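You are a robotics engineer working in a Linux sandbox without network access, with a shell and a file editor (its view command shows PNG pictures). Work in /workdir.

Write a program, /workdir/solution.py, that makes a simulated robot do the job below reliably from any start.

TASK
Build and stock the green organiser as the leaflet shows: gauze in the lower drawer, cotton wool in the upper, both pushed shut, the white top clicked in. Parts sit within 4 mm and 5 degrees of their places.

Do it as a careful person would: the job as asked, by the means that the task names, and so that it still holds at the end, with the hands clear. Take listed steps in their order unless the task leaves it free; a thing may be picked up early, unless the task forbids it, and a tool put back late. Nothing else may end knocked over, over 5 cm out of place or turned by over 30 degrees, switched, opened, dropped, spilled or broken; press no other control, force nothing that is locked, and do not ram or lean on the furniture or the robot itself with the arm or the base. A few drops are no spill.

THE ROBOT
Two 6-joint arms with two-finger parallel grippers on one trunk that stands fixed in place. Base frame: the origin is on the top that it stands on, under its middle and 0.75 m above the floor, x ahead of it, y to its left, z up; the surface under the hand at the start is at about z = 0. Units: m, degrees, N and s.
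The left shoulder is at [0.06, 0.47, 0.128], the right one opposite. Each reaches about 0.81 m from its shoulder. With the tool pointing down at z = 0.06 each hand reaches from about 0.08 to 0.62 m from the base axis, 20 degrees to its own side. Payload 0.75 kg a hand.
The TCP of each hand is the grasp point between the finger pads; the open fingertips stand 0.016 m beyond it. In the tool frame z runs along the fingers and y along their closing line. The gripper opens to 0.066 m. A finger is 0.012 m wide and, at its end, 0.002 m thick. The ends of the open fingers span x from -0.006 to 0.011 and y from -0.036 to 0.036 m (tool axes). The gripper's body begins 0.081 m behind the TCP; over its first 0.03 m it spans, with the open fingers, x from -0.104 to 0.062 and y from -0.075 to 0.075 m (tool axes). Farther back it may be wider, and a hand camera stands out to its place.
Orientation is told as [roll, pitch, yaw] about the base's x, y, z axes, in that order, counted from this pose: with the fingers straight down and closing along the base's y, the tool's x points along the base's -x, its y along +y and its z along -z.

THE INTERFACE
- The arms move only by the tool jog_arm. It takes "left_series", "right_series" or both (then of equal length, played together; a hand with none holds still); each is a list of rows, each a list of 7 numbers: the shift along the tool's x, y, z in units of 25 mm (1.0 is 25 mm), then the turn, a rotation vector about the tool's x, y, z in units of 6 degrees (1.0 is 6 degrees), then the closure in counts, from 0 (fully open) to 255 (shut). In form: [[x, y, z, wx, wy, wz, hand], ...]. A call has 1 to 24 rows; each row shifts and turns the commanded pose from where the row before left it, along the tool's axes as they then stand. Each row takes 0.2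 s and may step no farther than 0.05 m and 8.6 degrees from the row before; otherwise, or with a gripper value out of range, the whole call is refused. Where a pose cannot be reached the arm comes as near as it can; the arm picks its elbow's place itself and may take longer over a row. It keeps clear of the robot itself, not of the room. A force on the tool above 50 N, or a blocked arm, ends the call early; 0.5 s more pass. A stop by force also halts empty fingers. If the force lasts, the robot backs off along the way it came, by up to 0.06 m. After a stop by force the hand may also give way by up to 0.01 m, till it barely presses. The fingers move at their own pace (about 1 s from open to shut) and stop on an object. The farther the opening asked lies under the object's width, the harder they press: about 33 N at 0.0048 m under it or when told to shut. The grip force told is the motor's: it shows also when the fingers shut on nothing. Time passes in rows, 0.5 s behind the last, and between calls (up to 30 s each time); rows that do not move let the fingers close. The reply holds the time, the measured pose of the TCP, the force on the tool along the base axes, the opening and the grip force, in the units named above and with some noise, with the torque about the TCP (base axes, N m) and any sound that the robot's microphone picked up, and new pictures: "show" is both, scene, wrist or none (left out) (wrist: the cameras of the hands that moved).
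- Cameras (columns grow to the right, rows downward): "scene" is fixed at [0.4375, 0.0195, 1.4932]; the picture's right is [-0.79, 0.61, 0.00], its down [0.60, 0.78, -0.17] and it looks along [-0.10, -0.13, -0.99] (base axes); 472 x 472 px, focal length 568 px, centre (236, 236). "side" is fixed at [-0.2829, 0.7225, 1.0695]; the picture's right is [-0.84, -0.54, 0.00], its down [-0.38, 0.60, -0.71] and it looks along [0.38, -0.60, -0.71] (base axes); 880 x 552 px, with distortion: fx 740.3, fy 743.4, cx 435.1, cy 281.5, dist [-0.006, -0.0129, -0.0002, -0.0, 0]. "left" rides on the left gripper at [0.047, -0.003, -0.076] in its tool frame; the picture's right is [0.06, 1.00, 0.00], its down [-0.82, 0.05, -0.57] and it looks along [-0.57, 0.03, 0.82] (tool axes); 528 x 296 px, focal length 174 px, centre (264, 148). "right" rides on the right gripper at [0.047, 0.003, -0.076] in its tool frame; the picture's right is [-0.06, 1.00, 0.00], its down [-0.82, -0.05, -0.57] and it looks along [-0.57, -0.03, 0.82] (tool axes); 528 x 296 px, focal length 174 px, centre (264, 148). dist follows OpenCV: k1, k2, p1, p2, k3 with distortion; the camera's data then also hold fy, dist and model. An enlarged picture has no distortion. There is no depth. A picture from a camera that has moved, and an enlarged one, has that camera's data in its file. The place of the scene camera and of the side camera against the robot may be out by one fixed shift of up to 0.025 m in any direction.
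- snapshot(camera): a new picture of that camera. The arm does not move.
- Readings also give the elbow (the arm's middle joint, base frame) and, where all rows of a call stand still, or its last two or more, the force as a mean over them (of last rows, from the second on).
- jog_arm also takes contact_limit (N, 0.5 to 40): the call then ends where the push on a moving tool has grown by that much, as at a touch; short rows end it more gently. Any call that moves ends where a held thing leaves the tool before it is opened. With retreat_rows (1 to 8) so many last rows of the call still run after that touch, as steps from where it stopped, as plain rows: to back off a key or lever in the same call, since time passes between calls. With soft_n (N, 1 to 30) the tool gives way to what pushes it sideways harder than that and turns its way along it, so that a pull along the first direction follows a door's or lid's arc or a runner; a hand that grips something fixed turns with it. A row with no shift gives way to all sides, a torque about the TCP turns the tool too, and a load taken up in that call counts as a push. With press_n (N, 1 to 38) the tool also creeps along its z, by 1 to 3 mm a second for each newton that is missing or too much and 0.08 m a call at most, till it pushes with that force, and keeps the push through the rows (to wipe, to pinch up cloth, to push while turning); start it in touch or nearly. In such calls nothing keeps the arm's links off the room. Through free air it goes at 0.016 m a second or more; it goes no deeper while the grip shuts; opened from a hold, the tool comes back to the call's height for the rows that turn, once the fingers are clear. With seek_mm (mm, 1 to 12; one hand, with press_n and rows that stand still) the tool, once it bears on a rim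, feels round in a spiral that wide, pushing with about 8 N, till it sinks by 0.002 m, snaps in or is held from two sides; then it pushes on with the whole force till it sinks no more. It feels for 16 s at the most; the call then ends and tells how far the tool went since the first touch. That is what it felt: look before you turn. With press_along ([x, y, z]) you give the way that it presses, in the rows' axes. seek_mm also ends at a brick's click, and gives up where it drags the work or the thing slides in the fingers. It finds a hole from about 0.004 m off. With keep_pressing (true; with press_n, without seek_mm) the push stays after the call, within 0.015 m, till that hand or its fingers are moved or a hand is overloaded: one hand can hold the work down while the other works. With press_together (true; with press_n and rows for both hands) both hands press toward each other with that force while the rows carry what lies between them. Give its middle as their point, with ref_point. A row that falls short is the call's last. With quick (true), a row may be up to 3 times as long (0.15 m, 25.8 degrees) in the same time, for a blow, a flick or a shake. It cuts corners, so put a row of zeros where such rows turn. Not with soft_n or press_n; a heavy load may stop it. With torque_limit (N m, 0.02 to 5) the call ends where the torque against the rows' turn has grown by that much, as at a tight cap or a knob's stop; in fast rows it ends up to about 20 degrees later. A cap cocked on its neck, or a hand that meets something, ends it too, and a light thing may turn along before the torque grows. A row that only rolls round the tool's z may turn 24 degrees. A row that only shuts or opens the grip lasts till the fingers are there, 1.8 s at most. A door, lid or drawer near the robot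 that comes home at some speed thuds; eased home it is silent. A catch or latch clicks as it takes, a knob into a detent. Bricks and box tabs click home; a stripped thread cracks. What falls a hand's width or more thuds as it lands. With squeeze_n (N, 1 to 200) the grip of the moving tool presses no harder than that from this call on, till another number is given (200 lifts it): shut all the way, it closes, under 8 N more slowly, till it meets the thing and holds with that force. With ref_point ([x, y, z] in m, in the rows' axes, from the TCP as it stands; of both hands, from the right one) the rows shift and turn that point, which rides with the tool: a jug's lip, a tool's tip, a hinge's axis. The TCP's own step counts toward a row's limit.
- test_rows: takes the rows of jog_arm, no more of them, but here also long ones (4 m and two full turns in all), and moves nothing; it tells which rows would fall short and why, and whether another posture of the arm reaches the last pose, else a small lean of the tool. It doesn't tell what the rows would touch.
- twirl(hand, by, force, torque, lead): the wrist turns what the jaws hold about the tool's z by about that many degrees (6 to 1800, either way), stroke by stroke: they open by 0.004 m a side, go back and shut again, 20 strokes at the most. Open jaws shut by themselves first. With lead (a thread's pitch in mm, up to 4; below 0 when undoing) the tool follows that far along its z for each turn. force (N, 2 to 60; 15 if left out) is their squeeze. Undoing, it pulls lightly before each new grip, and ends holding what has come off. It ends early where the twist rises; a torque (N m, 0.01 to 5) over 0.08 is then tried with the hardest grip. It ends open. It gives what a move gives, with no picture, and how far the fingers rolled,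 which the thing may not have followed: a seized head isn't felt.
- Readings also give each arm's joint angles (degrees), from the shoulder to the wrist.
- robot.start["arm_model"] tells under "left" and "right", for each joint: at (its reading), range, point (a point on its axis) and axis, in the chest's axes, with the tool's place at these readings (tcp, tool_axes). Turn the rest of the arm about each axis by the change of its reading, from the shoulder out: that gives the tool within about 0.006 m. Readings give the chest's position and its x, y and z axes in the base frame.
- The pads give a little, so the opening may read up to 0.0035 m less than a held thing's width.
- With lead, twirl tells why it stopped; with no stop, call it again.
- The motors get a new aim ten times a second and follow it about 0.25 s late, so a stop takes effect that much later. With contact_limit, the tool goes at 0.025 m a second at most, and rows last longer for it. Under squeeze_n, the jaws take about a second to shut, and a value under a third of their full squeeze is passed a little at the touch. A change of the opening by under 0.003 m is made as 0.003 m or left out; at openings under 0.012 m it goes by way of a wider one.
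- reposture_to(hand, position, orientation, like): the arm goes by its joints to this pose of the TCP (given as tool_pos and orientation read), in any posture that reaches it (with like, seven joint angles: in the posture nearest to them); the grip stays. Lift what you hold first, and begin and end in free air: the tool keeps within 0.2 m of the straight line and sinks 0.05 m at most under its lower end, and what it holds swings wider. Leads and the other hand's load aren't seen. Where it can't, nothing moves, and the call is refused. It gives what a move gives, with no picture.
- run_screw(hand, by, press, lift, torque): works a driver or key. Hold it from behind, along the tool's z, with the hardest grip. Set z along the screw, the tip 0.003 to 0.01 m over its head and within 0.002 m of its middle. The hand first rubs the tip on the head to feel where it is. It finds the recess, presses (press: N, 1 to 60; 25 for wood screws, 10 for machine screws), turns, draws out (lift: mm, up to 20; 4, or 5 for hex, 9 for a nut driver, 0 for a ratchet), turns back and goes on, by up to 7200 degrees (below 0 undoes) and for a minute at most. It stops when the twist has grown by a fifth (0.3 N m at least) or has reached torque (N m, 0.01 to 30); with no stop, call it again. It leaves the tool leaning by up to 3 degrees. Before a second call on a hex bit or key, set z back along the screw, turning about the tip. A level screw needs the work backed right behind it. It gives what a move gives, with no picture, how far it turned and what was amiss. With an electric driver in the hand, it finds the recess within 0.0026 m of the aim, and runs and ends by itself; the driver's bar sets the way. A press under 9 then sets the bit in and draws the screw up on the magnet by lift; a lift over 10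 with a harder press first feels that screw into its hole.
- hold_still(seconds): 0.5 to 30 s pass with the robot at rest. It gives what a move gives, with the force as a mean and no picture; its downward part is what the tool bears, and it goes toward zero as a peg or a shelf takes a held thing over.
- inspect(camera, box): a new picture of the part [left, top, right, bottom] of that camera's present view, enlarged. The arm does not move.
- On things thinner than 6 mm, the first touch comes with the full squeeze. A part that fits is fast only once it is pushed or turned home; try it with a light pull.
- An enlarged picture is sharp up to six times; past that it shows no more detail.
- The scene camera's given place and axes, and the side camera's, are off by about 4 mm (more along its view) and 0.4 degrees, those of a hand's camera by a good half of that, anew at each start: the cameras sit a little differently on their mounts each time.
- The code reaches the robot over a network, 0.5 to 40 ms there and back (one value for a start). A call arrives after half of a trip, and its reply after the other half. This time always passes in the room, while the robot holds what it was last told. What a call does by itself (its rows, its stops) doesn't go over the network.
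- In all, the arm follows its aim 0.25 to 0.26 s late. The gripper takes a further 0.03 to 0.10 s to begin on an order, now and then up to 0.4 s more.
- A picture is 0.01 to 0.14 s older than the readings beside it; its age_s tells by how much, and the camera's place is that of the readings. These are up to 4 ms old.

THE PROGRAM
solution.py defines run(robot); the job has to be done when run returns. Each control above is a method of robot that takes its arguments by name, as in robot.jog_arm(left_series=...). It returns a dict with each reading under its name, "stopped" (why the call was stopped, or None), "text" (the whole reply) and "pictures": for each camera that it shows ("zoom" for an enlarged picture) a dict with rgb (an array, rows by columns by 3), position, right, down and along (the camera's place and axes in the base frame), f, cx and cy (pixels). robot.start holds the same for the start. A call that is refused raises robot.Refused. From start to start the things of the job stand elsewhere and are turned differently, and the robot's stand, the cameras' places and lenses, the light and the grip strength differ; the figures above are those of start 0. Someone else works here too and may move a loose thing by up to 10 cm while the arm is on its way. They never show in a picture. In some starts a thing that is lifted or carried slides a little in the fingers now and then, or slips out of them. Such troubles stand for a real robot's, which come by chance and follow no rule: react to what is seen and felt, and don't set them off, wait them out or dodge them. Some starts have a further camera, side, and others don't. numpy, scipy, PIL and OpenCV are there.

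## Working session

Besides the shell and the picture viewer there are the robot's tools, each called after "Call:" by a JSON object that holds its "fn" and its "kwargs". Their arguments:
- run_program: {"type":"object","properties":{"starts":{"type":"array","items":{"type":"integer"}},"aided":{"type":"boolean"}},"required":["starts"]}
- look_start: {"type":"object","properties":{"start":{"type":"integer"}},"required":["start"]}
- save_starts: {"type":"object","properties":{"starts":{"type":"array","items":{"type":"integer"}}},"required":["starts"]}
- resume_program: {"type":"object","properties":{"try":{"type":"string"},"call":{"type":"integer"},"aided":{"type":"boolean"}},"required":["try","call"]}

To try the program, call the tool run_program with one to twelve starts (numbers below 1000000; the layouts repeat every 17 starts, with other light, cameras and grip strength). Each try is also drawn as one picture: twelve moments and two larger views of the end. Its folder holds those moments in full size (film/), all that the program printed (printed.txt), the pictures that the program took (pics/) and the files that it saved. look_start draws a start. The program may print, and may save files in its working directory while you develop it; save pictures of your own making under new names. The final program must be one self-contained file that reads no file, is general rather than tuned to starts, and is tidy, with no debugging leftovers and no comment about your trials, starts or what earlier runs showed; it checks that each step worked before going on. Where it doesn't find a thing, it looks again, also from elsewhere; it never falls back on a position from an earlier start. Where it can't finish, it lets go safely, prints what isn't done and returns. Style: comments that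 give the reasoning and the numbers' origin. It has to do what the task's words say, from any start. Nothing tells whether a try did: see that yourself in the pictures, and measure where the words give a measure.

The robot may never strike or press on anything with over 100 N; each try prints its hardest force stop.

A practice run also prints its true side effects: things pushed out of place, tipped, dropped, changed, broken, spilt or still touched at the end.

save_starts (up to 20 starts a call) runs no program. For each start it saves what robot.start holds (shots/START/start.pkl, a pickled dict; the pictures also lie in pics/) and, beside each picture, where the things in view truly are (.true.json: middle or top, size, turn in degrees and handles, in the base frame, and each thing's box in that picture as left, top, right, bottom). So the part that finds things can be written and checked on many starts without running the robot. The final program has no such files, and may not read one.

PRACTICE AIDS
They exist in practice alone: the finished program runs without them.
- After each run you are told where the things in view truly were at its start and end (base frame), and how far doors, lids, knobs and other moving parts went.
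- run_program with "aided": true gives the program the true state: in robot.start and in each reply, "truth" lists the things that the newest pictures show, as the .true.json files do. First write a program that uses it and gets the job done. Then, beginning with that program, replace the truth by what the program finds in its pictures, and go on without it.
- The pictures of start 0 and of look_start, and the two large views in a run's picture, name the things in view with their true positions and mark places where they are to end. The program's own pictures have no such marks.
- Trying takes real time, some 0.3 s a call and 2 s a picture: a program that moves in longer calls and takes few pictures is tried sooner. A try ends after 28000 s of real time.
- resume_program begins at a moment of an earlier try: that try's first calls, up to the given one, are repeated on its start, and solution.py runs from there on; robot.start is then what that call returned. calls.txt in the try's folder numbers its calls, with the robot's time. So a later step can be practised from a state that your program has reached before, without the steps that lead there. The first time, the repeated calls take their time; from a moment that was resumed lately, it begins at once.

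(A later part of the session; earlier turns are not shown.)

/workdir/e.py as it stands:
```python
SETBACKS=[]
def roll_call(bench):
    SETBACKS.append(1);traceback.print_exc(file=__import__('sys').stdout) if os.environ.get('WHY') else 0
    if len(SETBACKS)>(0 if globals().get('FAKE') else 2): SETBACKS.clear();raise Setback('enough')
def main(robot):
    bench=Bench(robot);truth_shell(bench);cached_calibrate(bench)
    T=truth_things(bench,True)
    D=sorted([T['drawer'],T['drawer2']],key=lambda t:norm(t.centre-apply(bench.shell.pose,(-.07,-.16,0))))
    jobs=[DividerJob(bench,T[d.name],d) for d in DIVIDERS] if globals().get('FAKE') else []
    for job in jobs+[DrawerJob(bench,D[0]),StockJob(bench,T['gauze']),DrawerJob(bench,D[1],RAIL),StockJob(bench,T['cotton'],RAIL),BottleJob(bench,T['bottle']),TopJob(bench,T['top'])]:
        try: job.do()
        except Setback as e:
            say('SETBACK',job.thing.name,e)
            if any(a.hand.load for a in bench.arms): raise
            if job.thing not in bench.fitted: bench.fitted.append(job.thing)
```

```bash
cd /workdir && ls && wc -l src/*.py dev_*.py e.py fake.py plans.py && cat mk.sh
```

```text
all_truth.txt
an1.py
an10.py
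an11.py
an12.py
an13.py
an14.py
an15.py
an16.py
an17.py
an2.py
an3.py
an4.py
an5.py
an6.py
an7.py
an8.py
an9.py
camshift.pkl
dev.py
dev_cal.py
dev_tail.py
dev_truth.py
e.py
ed.py
exp_lib.py
fake.py
kin0.py
lg.sh
meas.py
mk.sh
mktruth.py
mont.py
pics
plans.py
pm.py
pm2.py
runs
sf.py
shellfit.pkl
shots
solution.py
src
start0
t.py
truth.py
v
   118 src/a_geometry.py
   171 src/b_shapes.py
   149 src/c_models.py
   226 src/d_vision.py
    99 src/e_body.py
    59 src/f_world.py
   267 src/g_arm.py
   116 src/h_bench.py
   107 src/i_watch.py
   309 src/m_jobs.py
   230 src/n_parts.py
     4 dev_cal.py
   148 dev_tail.py
     1 dev_truth.py
    15 e.py
    35 fake.py
    17 plans.py
  2071 total
#!/bin/bash
cd /workdir; (echo "CAL=dict(["; for f in runs/*/cal.txt; do [ -f $f ] && cat $f && echo ,; done; echo "])") > dev_cal.py
cat src/[a-z]_*.py dev_truth.py dev_cal.py dev_tail.py ${1:-e.py} > solution.py; python3 -c "import solution"
```

```bash
cd /workdir && cat src/a_geometry.py src/b_shapes.py
```

```text
import copy
import itertools
import math
from contextlib import contextmanager
from dataclasses import dataclass
from functools import cached_property, lru_cache

import cv2
import numpy as np
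from scipy import ndimage
from scipy.linalg import block_diag
from scipy.optimize import least_squares
from scipy.spatial import ConvexHull
from scipy.spatial.transform import Rotation

MM = 0.001
DEG = math.pi / 180
EX, EY, EZ = np.eye(3)
inverse = np.linalg.inv


class Setback(Exception):
    """A step did not go as planned; the message tells what was seen."""


# --------------------------------------------------------------------------------------
# Poses (4 x 4 matrices)
# --------------------------------------------------------------------------------------

def rot(vector):
    return cv2.Rodrigues(np.asarray(vector, float))[0]


def rotvec(matrix):
    return Rotation.from_matrix(matrix[..., :3, :3]).as_rotvec()


def pose(place=(0, 0, 0), axes=None):
    T = np.eye(4)
    T[:3, 3] = place
    if axes is not None:
        T[:3, :3] = axes
    return T


def shift(x=0.0, y=0.0, z=0.0):
    return pose((x, y, z))


def turn(axis, angle):
    return pose(axes=rot(np.asarray(axis) * angle))


def swivelled(T, point, axis, degrees):
    """The pose turned by each of the angles about an axis through the point."""
    return [pose(point) @ turn(axis, angle * DEG) @ pose(-point) @ T for angle in degrees]


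def apply(T, points):
    return np.asarray(points, float) @ T[:3, :3].T + T[:3, 3]


def apply_each(poses, points):
    return points @ np.swapaxes(poses[:, :3, :3], 1, 2) + poses[:, None, :3, 3]


def scaled(T, scale):
    return pose(T[:3, 3] * scale, T[:3, :3])


def small(step):
    """The pose of six numbers: a shift and a rotation vector."""
    return pose(step[:3], rot(step[3:6]))


def numbers(T):
    return np.r_[T[:3, 3], rotvec(T)]


def adjoint(T):
    """Carries six such numbers from the frame T to the frame in which T is given."""
    axes = T[:3, :3]
    return np.block([[axes, np.cross(T[:3, 3], axes.T).T], [np.zeros((3, 3)), axes]])


def gap(A, B):
    """Distance and angle between two poses."""
    step = numbers(inverse(A) @ B)
    return norm(step[:3]), norm(step[3:])


def between(A, B, part):
    return A @ small(numbers(inverse(A) @ B) * part)


def norm(vector):
    return float(np.linalg.norm(vector))


def unit(vectors):
    vectors = np.asarray(vectors, float)
    return vectors / (np.linalg.norm(vectors, axis=-1, keepdims=True) + 1e-12)


def yaw_of(T):
    return math.atan2(T[1, 0], T[0, 0])


def wrap(angle, period=2 * math.pi):
    return (angle + period / 2) % period - period / 2


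def level(x, y, z, yaw):
    return pose((x, y, z), rot(EZ * yaw))


# The tool's pose at orientation [0, 0, 0]: fingers down, closing along y.
DOWN = pose(axes=np.diag([-1.0, 1.0, -1.0]))


# --------------------------------------------------------------------------------------
# Shapes: unions of convex solids, with points along their edges and on their faces
# --------------------------------------------------------------------------------------

def box(xs, ys, zs):
    return np.array([(x, y, z) for x in xs for y in ys for z in zs], float)


def prism(outline, zs):
    return np.array([(x, y, z) for x, y in outline for z in zs], float)


def ring(radius, z, count=24):
    angles = np.arange(count) * 2 * math.pi / count
    return np.c_[radius * np.cos(angles), radius * np.sin(angles), np.full(count, z)]


def creases(hull):
    """The hull's edges, as the two faces that meet there and the two corners."""
    normals = hull.equations[:, :3]
    for a, neighbours in enumerate(hull.neighbors):
        for opposite, b in enumerate(neighbours):
            if a < b and normals[a] @ normals[b] < 0.999:
                yield (a, b, *np.delete(hull.simplices[a], opposite))


class Solids:
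    """Convex solids, each given by its corners; tells what lies in them or behind them."""

    def __init__(self, corner_sets):
        self.corner_sets = [np.asarray(corners, float) for corners in corner_sets]
        self.hulls = [ConvexHull(corners) for corners in self.corner_sets]
        planes = [np.unique(hull.equations.round(7), axis=0) for hull in self.hulls]
        self.planes = np.vstack(planes)
        self.firsts = np.cumsum([0] + [len(p) for p in planes[:-1]])
        self.corners = np.vstack(self.corner_sets)
        self.low, self.high = self.corners.min(0), self.corners.max(0)
        self.middle = (self.low + self.high) / 2
        self.bounds = box(*zip(self.low, self.high))

    @cached_property
    def wire(self):
        """Points along the solids' edges, closer together on small solids."""
        points = [self.corners]
        for corners, hull in zip(self.corner_sets, self.hulls):
            for a, b, i, j in creases(hull):
                length = norm(corners[i] - corners[j])
                points.append(np.linspace(corners[i], corners[j], 2 + int(length / (3 * MM + 0.02 * length)))[1:-1])
        return np.vstack(points)

    def near(self, low, high, berth=0.0):
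        """Which of the boxes, given by their lowest and highest corners, reach into the bounds?"""
        return ((high > self.low - berth) & (low < self.high + berth)).all(-1)

    def distance(self, points):
        """Below zero inside; outside, never more than the true distance."""
        heights = points @ self.planes[:, :3].T + self.planes[:, 3]
        return np.maximum.reduceat(heights, self.firsts, axis=-1).min(-1)

    def cut(self, eye, points, berth=0.0):
        """For each point: does the straight line from the eye to it pass through a solid?"""
        hit = self.near(np.minimum(points, eye), np.maximum(points, eye), berth)
        if hit.any():
            at_eye = (self.planes[:, :3] @ eye + self.planes[:, 3] - berth).astype(np.float32)
            rate = ((points[hit] - eye) @ self.planes[:, :3].T).astype(np.float32)
            rate[np.abs(rate) < 1e-12] = 1e-12
            crossing = -at_eye / rate
            enters = np.maximum.reduceat(np.where(rate < 0, crossing, 0), self.firsts, axis=1)
            leaves = np.minimum.reduceat(np.where(rate > 0, crossing, 1), self.firsts, axis=1)
            hit[hit] = (np.maximum(enters, 0) < np.minimum(leaves, 1)).any(1)
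        return hit

    def gaps(self, other, poses, enough):
        """Distances to other solids at each of their poses in this frame, up to `enough`."""
        gaps = np.full(len(poses), enough)
        bounds = apply_each(poses, other.bounds)
        close = np.flatnonzero(self.near(bounds.min(1), bounds.max(1), enough))
        if len(close):
            for a, b, relative in ((self, other, poses[close]), (other, self, inverse(poses[close]))):
                points = apply_each(relative, b.wire)
                which, index = np.nonzero(a.near(points, points, enough))
                if len(which):
                    np.minimum.at(gaps, close[which], a.distance(points[which, index]))
        return gaps


def solids_mm(*corner_sets):
    return Solids([np.asarray(corners, float) * MM for corners in corner_sets])


class Shape(Solids):
    """A thing to be found in pictures. Corners and marks are given in mm at scale 1.

    paint: a colour's name, or a function that names the colour of each point in mm.
    marks: printed or punched outlines, as rows of point, direction, lighter side and the face's normal.
    rounded: whether its edges show only where they are its outline.
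    roughness: by how many mm the real outline strays from the model's.
    """

    def __init__(self, corner_sets, paint, marks=(), spacing=3.0, rounded=False, roughness=0.0):
        super().__init__([np.asarray(corners, float) * MM for corners in corner_sets])
        self.roughness = roughness * MM
        self._sample_edges(spacing * MM)
        marks = np.reshape(marks, (-1, 4, 3))
        self.points = np.vstack([self.points, marks[:, 0] * MM])
        self.along = np.vstack([self.along, unit(marks[:, 1])])
        self.lighter = np.vstack([self.lighter, unit(marks[:, 2])])
        self.faces = np.vstack([self.faces, marks[:, [3, 3]]])
        self.round = np.r_[self.round | rounded, np.zeros(len(marks), bool)]
        self.weight = np.r_[self.weight, np.ones(len(marks))]
        self._sample_faces(2 * spacing * MM)
        self.colours = np.array([paint(*p) if callable(paint) else paint for p in self.skin / MM])

    def _sample_edges(self, spacing):
        ends, parts, faces, first = [], [], [], 0
        for hull, corners in zip(self.hulls, self.corner_sets):
            for a, b, i, j in creases(hull):
                count = round(norm(corners[i] - corners[j]) / spacing + 0.1)
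                parts += list((np.arange(count) + 0.5) / max(count, 1))
                ends += [(first + i, first + j)] * count
                faces += [hull.equations[[a, b], :3]] * count
            first += len(corners)
        ends, parts, faces = np.array(ends), np.array(parts), np.array(faces)
        start, span = self.corners[ends[:, 0]], self.corners[ends[:, 1]] - self.corners[ends[:, 0]]
        points, along = start + span * parts[:, None], unit(span)

        # Where solids touch, an edge may be flush or a hollow corner: probe a circle round it.
        angles = (np.arange(24) + 0.5) * math.pi / 12
        across = np.cross(along, faces[:, 0])
        filled = np.mean([self.distance(points + 0.2 * MM * (math.cos(a) * faces[:, 0] + math.sin(a) * across)) < 0
                          for a in angles], axis=0)
        bend = np.arccos(np.clip((faces[:, 0] * faces[:, 1]).sum(1), -1, 1))
        outward = unit(faces.sum(1))
        free = self.distance(points + 0.2 * MM * outward) > 0
        ridge = free & (filled < (math.pi - bend) / (2 * math.pi) + 0.06)
        hollow = (filled > 0.62) & (filled < 0.9)
        # Light comes from above, so along a ridge the face that looks up is the lighter one.
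        upward = (faces[:, :, 2].max(1) > 0.8) & ridge & (bend > 50 * DEG)
        lighter = -unit(outward * (1, 1, 0)) * upward[:, None]
        faces[hollow] = 0

        keep = ridge | hollow
        self.ends, self.parts = ends[keep], parts[keep]
        self.points, self.along, self.faces = points[keep], along[keep], faces[keep]
        self.lighter, self.round = lighter[keep], (ridge & (bend < 35 * DEG))[keep]
        self.weight = np.where(hollow, 0.25, 1.0)[keep]

    def _sample_faces(self, spacing):
        random = np.random.default_rng(0)
        triangles = np.vstack([c[h.simplices] for h, c in zip(self.hulls, self.corner_sets)])
        normals = np.vstack([h.equations[:, :3] for h in self.hulls])
        areas = np.linalg.norm(np.cross(triangles[:, 1] - triangles[:, 0], triangles[:, 2] - triangles[:, 0]), axis=1) / 2
        count = int(np.clip(areas.sum() / spacing ** 2, 300, 1500))
        which = np.searchsorted(np.cumsum(areas), (np.arange(count) + 0.5) / count * areas.sum())
        points = np.einsum("nk,nkj->nj", random.dirichlet(np.ones(3), count), triangles[which])
        outside = self.distance(points + 0.2 * MM * normals[which]) > 0
        self.skin, self.skin_normals = points[outside], normals[which][outside]

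    def edges_seen(self, eye):
        """Indices of the edge points that show from the eye (in the shape's frame)."""
        rays = unit(eye - self.points)
        facing = np.einsum("nkj,nj->nk", self.faces, rays)
        index = np.flatnonzero((facing.max(1) >= 0) & (~self.round | (facing.min(1) <= 0)))
        lifted = self.points[index] + 0.1 * MM * self.faces[index].sum(1) + 0.3 * MM * rays[index]
        return index[~self.cut(eye, lifted)]

    def skin_seen(self, eye):
        index = np.flatnonzero((unit(eye - self.skin) * self.skin_normals).sum(1) > 0.2)
        return index[~self.cut(eye, self.skin[index] + 0.2 * MM * self.skin_normals[index])]
```

```bash
cd /workdir && cat src/c_models.py src/f_world.py
```

```text
# --------------------------------------------------------------------------------------
# The kit. Lengths are mm, measured from enlarged pictures and given for a shell 240 mm wide;
# the whole kit comes in one common scale, which is found from the shell.
# Shell frame: x to the right as seen from the drawers' side, y to the back, z up from its foot.
# --------------------------------------------------------------------------------------

FLOOR, RIM = 2.2, 99.6
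INSIDE_Y = 73.4                          # inner faces of the front and back walls
BAY_LEFT, BAY_RIGHT = -117.4, -31.3      # inner faces of the drawers' bay
BAY_X = (BAY_LEFT + BAY_RIGHT) / 2
RAIL, LEDGE = 46.0, 91.5                 # what the upper drawer and the top rest on
TRAY_LEFT, TRAY_RIGHT = -28.8, 117.4     # inner faces of the part that takes the dividers
TRAY_X = (TRAY_LEFT + TRAY_RIGHT) / 2
LOW_Y, TALL_Y = -23.0, 18.9              # grooves of the long dividers
THIRD = 24.35                            # grooves of the low short dividers, from the tray's middle
PLATE = 1.42                             # half a divider's thickness
DRAWER_X, DRAWER_Y, DRAWER_Z = 41.9, 74.7, 39.0
TOP_X, TOP_Y, TOP_Z = 42.3, 72.55, 16.4


def groove(x, y, facing, foot, height):
    """Two ribs with flared tops, standing out from a wall; facing 0 is toward +y."""
    section = ((1.7, foot), (4.15, foot), (4.15, height), (1.7, height - 4))
    return [apply(level(x, y, 0, facing * DEG), [(side * u, v, z) for u, z in section for v in (0, 3.6)])
            for side in (-1, 1)]


def floor_holes():
    """The tray's floor has patches of oval holes, lying and standing by turns."""
    patches = [(k * 48.45, -48.75, 2, 2) for k in (-1, 0, 1)] + [(0, -2.05, 9, 1)] + [(k * 37.3, 47.45, 4, 1) for k in (-1, 1)]
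    marks = []
    for x, y, columns, rows in patches:
        for i, j in itertools.product(range(2 * columns + 1), range(2 * rows + 1)):
            if (i + j) % 2 == 0:
                a, b, phase = (2.0, 3.15, 0) if j % 2 else (3.15, 2.0, math.pi / 2)
                for angle in phase + np.arange(6) * math.pi / 3:
                    c, s = math.cos(angle), math.sin(angle)
                    point = (TRAY_X + x + (i - columns) * 6.01 + a * c, y + (j - rows) * 6.71 + b * s, FLOOR)
                    marks.append([point, (-a * s, b * c, 0), (b * c, a * s, 0), EZ])
    return marks


def make_shell():
    def corner(radius, k):   # the rounded front right corner
        return 108.5 + radius * math.sin(k * math.pi / 8), -64.5 - radius * math.cos(k * math.pi / 8)

    bay, front_height = (BAY_LEFT, BAY_RIGHT), 42.5
    solids = [prism([(-120, -76), (-120, 76), (120, 76)] + [corner(11.5, k) for k in range(5)], (0, FLOOR)),
              box((-120, BAY_LEFT), (-76, INSIDE_Y), (FLOOR, RIM)),
              box((BAY_RIGHT, TRAY_LEFT), (-76, INSIDE_Y), (FLOOR, RIM)),
              box((-120, 120), (INSIDE_Y, 76), (FLOOR, RIM)),
              box(bay, (-76, -INSIDE_Y), (90.4, RIM)),
              box(bay, (-76, -68.6), (RAIL - 2, RAIL)),
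              box((TRAY_LEFT, 108.5), (-76, -INSIDE_Y), (FLOOR, front_height))]
    solids += [prism([corner(r, j) for r in (8.9, 11.5) for j in (k, k + 1)], (FLOOR, front_height)) for k in range(4)]
    for xs in ((BAY_LEFT, BAY_LEFT + 6.5), (BAY_RIGHT - 6.5, BAY_RIGHT)):
        solids += [box(xs, (-INSIDE_Y, INSIDE_Y), (LEDGE - 2, LEDGE)), box(xs, (-68.6, INSIDE_Y), (RAIL - 2, RAIL))]
    ys = np.linspace(-64.5, INSIDE_Y, 7)   # the right wall sweeps up toward the back
    zs = np.polyval(np.polyfit([-64.5, -40, 0, 40, INSIDE_Y], [front_height, 49.9, 61.6, 79.3, RIM], 4), ys)
    solids += [[(x, ys[j], z) for x in (TRAY_RIGHT, 120) for j in (k, k + 1) for z in (FLOOR, zs[j])] for k in range(6)]
    for y, height in ((LOW_Y, 40), (TALL_Y, 60)):
        solids += groove(TRAY_LEFT, y, -90, FLOOR, height) + groove(TRAY_RIGHT, y, 90, FLOOR, height)
    solids += groove(TRAY_X, INSIDE_Y, 180, FLOOR, 56.7)
    solids += groove(TRAY_X - THIRD, -INSIDE_Y, 0, FLOOR, 37.3) + groove(TRAY_X + THIRD, -INSIDE_Y, 0, FLOOR, 37.3)
    return Shape(solids, "green", floor_holes())


def divider_solids(length, height, grooves=()):
    """A plate along x on its tapered foot, with grooves on both faces."""
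    half = length / 2
    solids = [np.vstack([box((-half, half), (-PLATE, PLATE), (6, height)), box((1 - half, half - 1), (-0.7, 0.7), (0,))])]
    for x in grooves:
        solids += groove(x, PLATE, 0, 6, height - 4) + groove(x, -PLATE, 180, 6, height - 4)
    return solids


def make_drawer():
    x, y, heights = DRAWER_X, DRAWER_Y, (1.8, DRAWER_Z)
    solids = [prism([(-x, -y), (x, -y), (x, y - 3.8), (x - 3.3, y), (3.3 - x, y), (-x, y - 3.8)], (0, 1.8)),
              box((-x, x), (-y, 1.9 - y), heights), box((3.3 - x, x - 3.3), (y - 1.9, y), heights),
              box((-9.5, 9.5), (-y - 12, -y), (14.7, 26.5))]
    for side in (-1, 1):
        solids += [box((side * x, side * (x - 1.9)), (1.9 - y, y - 3.8), heights),
                   prism([(side * (x - u), y - v) for u, v in ((0, 3.8), (1.9, 3.8), (3.3, 1.9), (3.3, 0))], heights)]
    return Shape(solids, "green")


def make_top():
    x, y, wall, heights = TOP_X, TOP_Y, 2.5, (3, TOP_Z)
    solids = [np.vstack([box((-x, x), (-y, y), (3,)), box((1 - x, x - 1), (1 - y, y - 1), (0,))]),
              box((wall - x, x - wall), (-1.7, 1.7), heights)]
    for side in (-1, 1):
        solids += [box((-x, x), (side * y, side * (y - wall)), heights),
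                   box((side * x, side * (x - wall)), (wall - y, y - wall), heights)]
    return Shape(solids, "white")


def make_bottle():
    def paint(x, y, z):
        return "white" if z > 94 else "brown" if z > 74 else "label" if 16.5 < z < 62.5 else "any"

    bands = [[point, np.cross(EZ, point), EZ * lighter, unit(point * (1, 1, 0))]
             for z, lighter in ((20.5, 1), (56.5, -1), (62.5, 0)) for point in ring(17.1, z, 36)]
    return Shape([np.vstack([ring(15.7, 0), ring(17.1, 4), ring(17.1, 73.5), ring(8, 94)]),
                  np.vstack([ring(10.8, 94), ring(10.8, 110.2)])], paint, bands, spacing=2.5)


def make_cotton():
    outline = [(sx * x, sy * y) for sx in (-1, 1) for sy in (-1, 1) for x, y in ((23, 42), (20.5, 49), (13, 52))]
    return Shape([prism(outline, (0, 23))], "white", rounded=True, roughness=1.2)


SHELL, DRAWER, TOP, BOTTLE, COTTON = make_shell(), make_drawer(), make_top(), make_bottle(), make_cotton()
GAUZE = Shape([box((-24.2, 24.2), (-52.4, 52.4), (0, 19.6))], lambda x, y, z: "blue" if z < 19.5 else "label", rounded=True)


@dataclass
class Divider:
    name: str
    length: float
    height: float
    grooves: tuple
    racked: tuple        # its place on the board on which the dividers come
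    seat: tuple          # x, y and turn (degrees) in the shell
    mouth: float         # height of the lower of the two grooves that take it
    edge: float          # height of the highest edge on which its foot could land
    wall: tuple          # direction of a wall that is higher still and can guide it

    def __post_init__(self):
        self.solids = divider_solids(self.length, self.height, self.grooves)
        self.shape = Shape(self.solids, "white", spacing=2)


FRONT_ROW, BACK_ROW = (LOW_Y - PLATE - INSIDE_Y) / 2, (TALL_Y + PLATE + INSIDE_Y) / 2
DIVIDERS = [Divider("tall long divider", 144.9, 65.6, (0,), (0, -4.8), (TRAY_X, TALL_Y, 0), 60, 70, (-1, 0)),
            Divider("low long divider", 144.9, 43.6, (-THIRD, THIRD), (0, -59), (TRAY_X, LOW_Y, 0), 40, 55, (-1, 0)),
            Divider("left short divider", 47.9, 40.1, (), (-68.7, -113.7), (TRAY_X - THIRD, FRONT_ROW, 90), 40, 46, (0, 0)),
            Divider("right short divider", 47.9, 40.1, (), (-1.5, -113.7), (TRAY_X + THIRD, FRONT_ROW, 90), 40, 46, (0, 0)),
            Divider("tall short divider", 52.2, 59.9, (), (66.5, -113.7), (TRAY_X, BACK_ROW, 90), 60, 68, (0, 1))]
BOARD = 8.3              # thickness of the boards on which the parts are laid out
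RACK = Shape([box((-106.9, 106.9), (-141, 141), (0, BOARD))]
             + [solid + (*d.racked, BOARD) for d in DIVIDERS for solid in d.solids],
             lambda x, y, z: "white" if z > BOARD + 0.1 else "wood" if y < 20 else "any")

# How each thing may rest on the table, the right way up first.
RESTS = {shape: [np.eye(4)] for shape in (SHELL, RACK, DRAWER, GAUZE, COTTON, TOP, BOTTLE)}
RESTS[BOTTLE].append(shift(-50 * MM, 0, 17.1 * MM) @ turn(EY, math.pi / 2))


# --------------------------------------------------------------------------------------
# What stands around the arms
# --------------------------------------------------------------------------------------

@dataclass(eq=False)
class Body:
    solids: Solids
    pose: np.ndarray
    berth: float = 0.0            # extra room that it gets because its place is in doubt


class Thing(Body):
    """A part of the kit, where it was last seen."""

    def __init__(self, name, shape, T, scale, berth=0.0):
        super().__init__(Solids([corners * scale for corners in shape.corner_sets]), T, berth)
        self.name, self.shape, self.scale = name, shape, scale

    @property
    def corners(self):
        return apply(self.pose, self.solids.bounds)

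    @property
    def centre(self):
        return apply(self.pose, self.solids.middle)

    def placed(self, T):
        other = copy.copy(self)
        other.pose = T
        return other

    def yawed(self, limit, step):
        return swivelled(self.pose, self.centre, EZ, range(-limit, limit + 1, step))

    def at(self, x=0.0, y=0.0, z=0.0):
        """A shift given in the model's mm."""
        return pose(np.array([x, y, z]) * MM * self.scale)


def meet(a, b, room=4 * MM):
    """Do two bodies come nearer than that?"""
    return a.solids.gaps(b.solids, (inverse(a.pose) @ b.pose)[None], room)[0] < room


# The workplace (mm). Its frame lies on the table under the shelf's near front corner, x along the shelf.
LEAFLET = np.array([(x + d, y, z) for y in (-27, 391.5) for x, z in ((358.6, 0), (507.4, 261)) for d in (0, 3)])
SHELF = box((0, 496), (-168, 0), (369, 390))
MAT = box((30, 592), (208.5, 1026), (-0.5, 0))
WORKPLACE = Shape([LEAFLET, SHELF, MAT], "any", spacing=8)
FURNITURE = [solids_mm(SHELF, box((35, 496), (-168, -90), (390, 520)), box((55, 496), (-90, -15), (390, 440))),
             solids_mm(LEAFLET), solids_mm(box((425, 585), (405, 680), (0, 110))),  # the finished sample
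             solids_mm(box((-300, 620), (-200, -168), (0, 700))), solids_mm(box((580, 620), (-200, 1200), (0, 700)))]
FURNITURE += [solids_mm([(x + d, y, z) for d in (-10, 10) for y, z in ((-168, 227), (-150, 227), (-168, 369), (-30, 369))])
              for x in (71, 402)]                                                   # the shelf's brackets
TABLE = solids_mm(box((-600, 1200), (-1200, 1200), (-200, 0)))
CLUTTER = 135 * MM       # no part of the kit is taller, even standing on a board
ANYWHERE = Solids([box((0.18, 0.8), (-0.6, 0.6), (0, CLUTTER)), box((0, 0.18), (-0.34, 0.34), (0, CLUTTER))])
```

```bash
cd /workdir && cat src/d_vision.py src/e_body.py
```

```text
# --------------------------------------------------------------------------------------
# Pictures, and fitting a shape's edges to them
# --------------------------------------------------------------------------------------

class View:
    """A picture with its camera. `camera` is the pose of (right, down, along) in the frame
    in which things are to be measured; `screens` are the bodies that may hide things."""

    def __init__(self, picture, camera=None, screens=()):
        self.rgb = np.asarray(picture["rgb"], np.float32)
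        self.f = float(picture["f"])
        self.centre = np.array([picture["cx"], picture["cy"]], float) - 0.5   # to pixel indices
        self.size = np.array(self.rgb.shape[1::-1])
        self.camera = given_camera(picture) if camera is None else camera
        self.screens = list(screens)
        self.smooth = cv2.GaussianBlur(self.rgb, (0, 0), 0.6)

    def pixels(self, points):
        local = apply(inverse(self.camera), points)
        depth = local[..., 2:]
        return np.where(depth > 0.01, local[..., :2] / np.maximum(depth, 0.01) * self.f + self.centre, -1e4)

    def rays(self, pixels):
        flat = (np.asarray(pixels, float) - self.centre) / self.f
        return np.concatenate([flat, np.ones_like(flat[..., :1])], -1) @ self.camera[:3, :3].T

    def at_height(self, pixels, z):
        rays = self.rays(pixels)
        return self.camera[:3, 3] + rays * (z - self.camera[2, 3]) / rays[..., 2:]

    def shows(self, points, border=3):
        pixels = self.pixels(points)
        shown = ((pixels >= border) & (pixels < self.size - 1 - border)).all(-1)
        for body in self.screens:
            back = inverse(body.pose)
            shown[shown] = ~body.solids.cut(apply(back, self.camera[:3, 3]), apply(back, points[shown]), body.berth)
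        return shown

    def but(self, **changes):
        other = copy.copy(self)
        other.__dict__.update(changes)
        return other

    def shrunk(self, factor):
        rgb = cv2.resize(self.rgb, None, fx=1 / factor, fy=1 / factor, interpolation=cv2.INTER_AREA)
        return self.but(rgb=rgb, smooth=cv2.GaussianBlur(rgb, (0, 0), 0.6), size=np.array(rgb.shape[1::-1]),
                        f=self.f / factor, centre=(self.centre + 0.5) / factor - 0.5)

    def without(self, *bodies):
        return self.but(screens=[body for body in self.screens if body not in bodies])

    def edges(self, shape, T, scale):
        """The shape's edge points in view: their indices, pixels and normals in the picture."""
        index = shape.edges_seen(apply(inverse(T), self.camera[:3, 3]) / scale)
        index = index[self.shows(apply(T, shape.points[index] * scale))]
        points = apply(T, shape.points[index] * scale)
        pixels = self.pixels(points)
        tangents = self.pixels(points + MM * shape.along[index] @ T[:3, :3].T) - pixels
        return index, pixels, unit(tangents)[:, ::-1] * (1, -1)


def given_camera(picture):
    u, _, vt = np.linalg.svd(np.array([picture["right"], picture["down"], picture["along"]], float).T)
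    return pose(picture["position"], u @ vt)


def sample(image, pixels):
    """The image between its pixels, at an array of (column, row)."""
    flat = pixels.reshape(-1, 2).astype(np.float32)
    padded = np.resize(flat, (-(-len(flat) // 1000), 1000, 2))   # remap limits a map's sides
    values = cv2.remap(image, padded, None, cv2.INTER_LINEAR, borderMode=cv2.BORDER_REPLICATE)
    return values.reshape(-1, *image.shape[2:])[:len(flat)].reshape(*pixels.shape[:-1], *image.shape[2:])


def edge_motion(view, shape, T, scale, index, pixels, normals):
    """The edge points' weights, and how each moves across its edge with the shape's shift, turn and growth."""
    local = shape.points[index] * scale
    points = apply(T, local)
    eye_frame = apply(inverse(view.camera), points)
    pull = np.c_[normals, -(normals * eye_frame[:, :2]).sum(1) / eye_frame[:, 2]] * view.f / eye_frame[:, 2:]
    pull = pull @ view.camera[:3, :3].T @ T[:3, :3]
    # Points that crowd together in the picture tell no more than a few would.
    apart = np.linalg.norm(view.pixels(points + 3 * MM * shape.along[index] @ T[:3, :3].T) - pixels, axis=1)
    return shape.weight[index] * np.minimum(apart / 4, 1), np.c_[pull, np.cross(local, pull), (local * pull).sum(1)]


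def edge_offers(view, shape, T, scale, reach):
    """Across each visible edge point of the shape, the picture's strongest edges within `reach` px:
    their offsets (px) and merits (0 to 1), followed by what edge_motion gives."""
    index, pixels, normals = view.edges(shape, T, scale)
    if len(index) < 3:
        return None
    offsets = np.arange(-reach - 1, reach + 1.01, 0.5)
    lengthwise = normals[:, None, None, ::-1] * (-1, 1) * np.array([-2, -1, 0, 1, 2])[:, None]
    spots = pixels[:, None, None] + normals[:, None, None] * offsets[:, None, None] + lengthwise
    profile = sample(view.smooth, spots).mean(2)
    slope = profile[:, 2:] - profile[:, :-2]
    shade = slope.mean(-1)
    strength = np.sqrt(shade ** 2 + 2 * ((slope - shade[..., None]) ** 2).sum(-1))
    before, here, after = strength[:, :-2], strength[:, 1:-1], strength[:, 2:]
    place = offsets[2:-2] + 0.25 * (after - before) / np.maximum(2 * here - before - after, 1e-6)
    contrast = here / (profile[:, 2:-2].mean(-1) + 20)
    merit = np.where((here >= before) & (here > after), contrast ** 2 / (contrast ** 2 + 0.03 ** 2), 0)
    merit *= np.sqrt(here / (here.max(1, keepdims=True) + 1e-6))

    points = apply(T, shape.points[index] * scale)
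    lighter = ((view.pixels(points + MM * shape.lighter[index] @ T[:3, :3].T) - pixels) * normals).sum(1)
    merit *= np.where(shade[:, 1:-1] * np.sign(lighter)[:, None] < -0.7 * here, 0.35, 1)
    best = np.argsort(-merit, axis=1)[:, :4]
    return (np.take_along_axis(place, best, 1), np.take_along_axis(merit, best, 1),
            *edge_motion(view, shape, T, scale, index, pixels, normals))


def doubt(shifts, turns, growth=1e-6, about=(0, 0, 0)):
    """Covariance of a pose and scale: shifts in mm, turns in degrees about a point of the shape."""
    spread = np.diag(np.r_[np.broadcast_to(shifts, 3) * MM, np.broadcast_to(turns, 3) * DEG, growth])
    spread[:3, 3:6] = np.cross(about, spread[3:6, 3:6]).T
    return spread @ spread.T


@dataclass
class Fit:
    pose: np.ndarray
    scale: float
    match: float = 0.0            # share of the expected edges that the pictures show
    support: float = 0.0          # weighted number of edge points found
    covariance: np.ndarray = None


def fit_edges(view, shape, guess, scale, covariance, reach=6, start=None, seeds=24):
    """Refines a pose, believed to be `guess` with that covariance, till the edges meet the picture's.

    Thin walls give double edges and so false minima; several seeds are annealed side by side.
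    """
    fit = Fit(guess if start is None else start, scale, covariance=covariance)
    random = np.random.default_rng(0)
    # Neighbouring points err alike, so their pull is reckoned as that of points 1.5 px in doubt.
    stiffness = inverse(covariance) * 1.5 ** 2
    for span, count in ((reach, seeds), (max(3, reach / 2), seeds // 2 + 1), (2, 1)):
        offers = edge_offers(view, shape, fit.pose, fit.scale, span)
        if offers is None:
            return Fit(guess, scale, covariance=covariance)
        place, merit, weight, motion = offers
        drift = np.r_[numbers(inverse(guess) @ fit.pose), fit.scale / scale - 1]
        seed_spread = inverse((motion.T * weight) @ motion / weight.sum() * 16 / span ** 2 + stiffness / 2)
        steps = random.standard_normal((count, 7)) @ np.linalg.cholesky((seed_spread + seed_spread.T) / 2).T
        steps[0] = 0
        for blur in np.geomspace(span / 2.5, 0.6, 8):
            miss = place - (steps @ motion.T)[..., None]
            share = merit * np.exp(-0.5 * np.minimum((miss / blur) ** 2, 60))
            met = share.max(-1) @ weight
            share *= (weight / (share.sum(-1) + 0.15))[..., None]
            normal = (motion.T * share.sum(-1)[:, None]) @ motion + stiffness
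            pull = (share * miss).sum(-1) @ motion - (drift + steps) @ stiffness
            steps += np.linalg.solve(normal, pull[..., None])[..., 0]
        best = np.argmax(met - 0.3 * np.einsum("si,ij,sj->s", drift + steps, stiffness, drift + steps))
        fit = Fit(fit.pose @ small(steps[best]), fit.scale * (1 + steps[best, 6]), met[best] / weight.sum(),
                  met[best], inverse(normal[best]) * 1.5 ** 2)
    return fit


def edge_maps(view, blur):
    """How near each pixel lies to an edge of each of eight directions, less the clutter there."""
    log = np.log(view.smooth + 20)   # makes edges equally strong in dim and in bright light
    dx, dy = (cv2.Sobel(log, cv2.CV_32F, *order, scale=1 / 8) for order in ((1, 0), (0, 1)))
    xx, yy, xy = ((a * b).mean(-1) for a, b in ((dx, dx), (dy, dy), (dx, dy)))
    angle = 0.5 * np.arctan2(2 * xy, xx - yy)
    merit = (xx + yy) / (xx + yy + 0.04 ** 2)
    maps = np.dstack([cv2.GaussianBlur(merit * np.cos(angle - k * math.pi / 8) ** 16, (0, 0), blur) for k in range(8)])
    return (maps - 0.7 * maps.mean(-1, keepdims=True)) * max(blur, 1)


def direction_of(normals):
    return np.round(np.arctan2(normals[..., 1], normals[..., 0]) * 8 / math.pi).astype(int) % 8


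def search_edges(view, shape, variants, scale, reach, depths, keep=4):
    """Poses that are worth refining: the outline of each variant of the pose, at several
    relative distances, is slid over the picture by up to `reach` px."""
    pad = reach + 60
    maps = np.pad(edge_maps(view, 1.6), ((pad, pad), (pad, pad), (0, 0)))
    steps = np.arange(-reach, reach + 1, 2)
    slides = ((steps[:, None] * maps.shape[1] + steps) * 8).ravel()
    typical = variants[len(variants) // 2]
    index = view.edges(shape, typical, scale)[0]
    index = index[shape.weight[index] > 0.5]
    if len(index) < 8:
        return []
    index = index[np.linspace(0, len(index) - 1, min(len(index), 400)).astype(int)]
    middle, eye = apply(typical, shape.points[index].mean(0) * scale), view.camera[:3, 3]
    found = []
    for variant, depth in itertools.product(variants, depths):
        T = pose((middle - eye) * (depth - 1)) @ variant
        points = apply(T, shape.points[index] * scale)
        pixels = view.pixels(points)
        tangents = view.pixels(points + MM * shape.along[index] @ T[:3, :3].T) - pixels
        columns, rows = (np.clip(pixels.round(), -59, view.size + 58).astype(int) + pad).T
        cells = (rows * maps.shape[1] + columns) * 8 + direction_of(tangents[:, ::-1] * (1, -1))
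        score = maps.ravel()[slides[:, None] + cells].mean(1).reshape(len(steps), -1)
        peaks = np.argwhere((score == ndimage.maximum_filter(score, 3)) & (score >= 0.85 * score.max()))
        found += [(score[r, c], T, np.array([steps[c], steps[r]])) for r, c in peaks]
    chosen = []
    for _, T, slide in sorted(found, key=lambda item: -item[0]):
        if len(chosen) < keep and all(norm(slide - other) > 4 for _, other in chosen):
            chosen.append((T, slide))
    poses = []
    for T, slide in chosen:
        old, new = unit(view.rays([view.pixels(middle), view.pixels(middle) + slide]))
        poses.append(pose(eye, rot(np.cross(old, new))) @ pose(-eye) @ T)
    return poses


def locate(view, thing, covariance, reach=0, variants=None, depths=(1,)):
    """Fits a thing near where it is believed to be; with `reach` (px) its outline is searched for first."""
    view = view.without(thing)
    stray = thing.shape.roughness * view.f / norm(thing.centre - view.camera[:3, 3])
    if stray > 1:
        view, reach = view.shrunk(stray), round(reach / stray)
    starts = [thing.pose]
    if reach:
        starts += search_edges(view, thing.shape, variants or [thing.pose], thing.scale, reach, depths)
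    fits = [fit_edges(view, thing.shape, thing.pose, thing.scale, covariance, 6, start) for start in starts]
    best = max(fits, key=lambda fit: fit.support)
    return fit_edges(view, thing.shape, thing.pose, thing.scale, covariance, 4, best.pose)


# --------------------------------------------------------------------------------------
# The robot's body. Joints: waist, shoulder, elbow, forearm roll, wrist pitch, wrist spin.
# --------------------------------------------------------------------------------------

def hinge(axis, angles, offset=(0, 0, 0)):
    """Poses shifted by `offset` and then turned about y or z by each of the angles."""
    i, j = {"y": (2, 0), "z": (0, 1)}[axis]
    T = np.tile(pose(offset), (*np.shape(angles), 1, 1))
    T[..., i, i] = T[..., j, j] = np.cos(angles)
    T[..., j, i] = np.sin(angles)
    T[..., i, j] = -T[..., j, i]
    return T


class Chain:
    """An arm's kinematics, with the lengths taken from the robot's own description.
    Its methods work on single poses and on arrays of them."""

    def __init__(self, model, chest):
        points = np.array(model["point"])
        self.shoulder = points[1] + chest
        upper = points[3] - points[1]
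        ahead = np.cross(model["axis"][1], EZ)
        self.upper = norm(upper)
        self.crank = math.atan2(upper @ ahead, upper[2]) - model["at"][1] * DEG   # the upper arm is L-shaped
        self.fore = norm(points[5] - points[3])
        self.hand = norm(model["tcp"] - points[5])

    def frames(self, q):
        """Poses of the upper arm, the forearm and the tool; z runs along each."""
        q = np.moveaxis(np.asarray(q, float), -1, 0)
        upper = hinge("z", q[0], self.shoulder) @ hinge("y", q[1])
        fore = upper @ hinge("y", q[2], self.upper * np.array([math.sin(self.crank), 0, math.cos(self.crank)]))
        tool = fore @ hinge("z", q[3], self.fore * EZ) @ hinge("y", q[4]) @ hinge("z", q[5], self.hand * EZ)
        return upper, fore, tool

    def tool(self, q):
        return self.frames(q)[2]

    def joints(self, T):
        """The elbow-up solution for a tool pose. Out of reach, the elbow comes out straight."""
        x, y, z = np.moveaxis(T[..., :3, 3] - self.hand * T[..., :3, 2] - self.shoulder, -1, 0)
        out = np.hypot(x, y)
        cosine = (out ** 2 + z ** 2 - self.upper ** 2 - self.fore ** 2) / (2 * self.upper * self.fore)
        bend = np.arccos(np.clip(cosine, -1, 1))
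        lean = np.arctan2(out, z) - np.arctan2(self.fore * np.sin(bend), self.upper + self.fore * np.cos(bend))
        waist = np.arctan2(y, x)
        rest = np.swapaxes(hinge("z", waist) @ hinge("y", lean + bend), -1, -2) @ T
        return np.stack([waist, lean - self.crank, bend + self.crank, np.arctan2(rest[..., 1, 2], rest[..., 0, 2]),
                         np.arccos(np.clip(rest[..., 2, 2], -1, 1)), np.arctan2(rest[..., 2, 1], -rest[..., 2, 0])], -1)

    def eased(self, T):
        """The pose, leaned about the TCP by up to 8 degrees if that is needed to keep the elbow bent."""
        wrist = T[:3, 3] - self.hand * T[:3, 2] - self.shoulder
        excess = norm(wrist) - 0.975 * (self.upper + self.fore)
        if excess < 0:
            return T
        axis = np.cross(T[:3, 2], unit(wrist))
        return pose(T[:3, 3], rot(unit(axis) * min(excess / self.hand / norm(axis), 8 * DEG)) @ T[:3, :3])


# The links as solids (mm, in the frames that Chain.frames gives), measured from enlarged pictures.
UPPER_ARM = solids_mm(box((-20, 20), (-52, 52), (-20, 60)), box((-10, 10), (-20, 20), (60, 280)),
                      box((-15, 72), (-48, 48), (280, 320)))
FOREARM = solids_mm(box((-18, 18), (-55, 55), (-15, 50)), box((-12, 12), (-22, 22), (50, 200)),
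                    np.vstack([ring(47, 200, 8), ring(47, 255, 8)]), np.vstack([ring(35, 255, 8), ring(35, 320, 8)]))
OUTRIGGER = solids_mm(box((-118, -62), (-27, 27), (-145, -95)), box((-62, -42), (-27, 27), (-140, -118)))
PALM = solids_mm(box((-38, 20), (-76, 76), (-108, -78)), box((20, 62), (-14, 14), (-104, -72)),
                 box((-42, 20), (-25, 25), (-135, -108)), box((-30, 30), (-25, 25), (-215, -135)))
PEDESTAL = solids_mm(np.vstack([ring(105, -140, 8), ring(105, -50, 8)]), np.vstack([ring(65, -50, 8), ring(65, 25, 8)]))
MAST = solids_mm(np.vstack([ring(58, -10, 12), ring(58, 60, 12), ring(45, 125, 12) - (8, 0, 0)]),
                 np.vstack([ring(35, 125, 8) - (14, 0, 0), ring(35, 580, 8) - (170, 0, 0)]))
TIP = 16 * MM            # the fingertips stand this far beyond the TCP


@lru_cache(maxsize=None)
def fingers(opening_mm):
    blade = np.vstack([box((-6, 6), (0, 2.4), (TIP / MM,)), box((-22, 22), (0, 24), (-40,))])
    root = np.array([(x, y, z) for x, z in ((22, -40), (33, -56), (33, -62), (25, -85), (-38, -85), (-22, -40)) for y in (0, 24)])
    return solids_mm(*[(part + (0, opening_mm / 2, 0)) * (1, side, 1) for part in (blade, root) for side in (-1, 1)])


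# Postures that are used, in degrees: a little inside the joints' ranges, and away from the straight
# elbow and the straight wrist, where a small step of the tool takes a large one of the joints.
LOWEST, HIGHEST = np.array([[-170, -95, 32, -168, 14, -168], [170, 67, 165, 168, 123, 168]]) * DEG
EASE = np.array([20, 12, 35, 40, 30, 25]) * DEG


def strain(q):
    """0 for easy postures, rising toward the ends of the ranges, infinite beyond them."""
    room = np.minimum(q - LOWEST, HIGHEST - q) / EASE
    return np.where(room.min(-1) < 0, np.inf, (np.clip(1 - room, 0, 1) ** 2).sum(-1))


def sweep(a, b):
    """About how far the parts of the arm travel between two postures (m)."""
    return np.linalg.norm((np.asarray(a) - b) * (0.55, 0.55, 0.4, 0.22, 0.22, 0.12), axis=-1)
```

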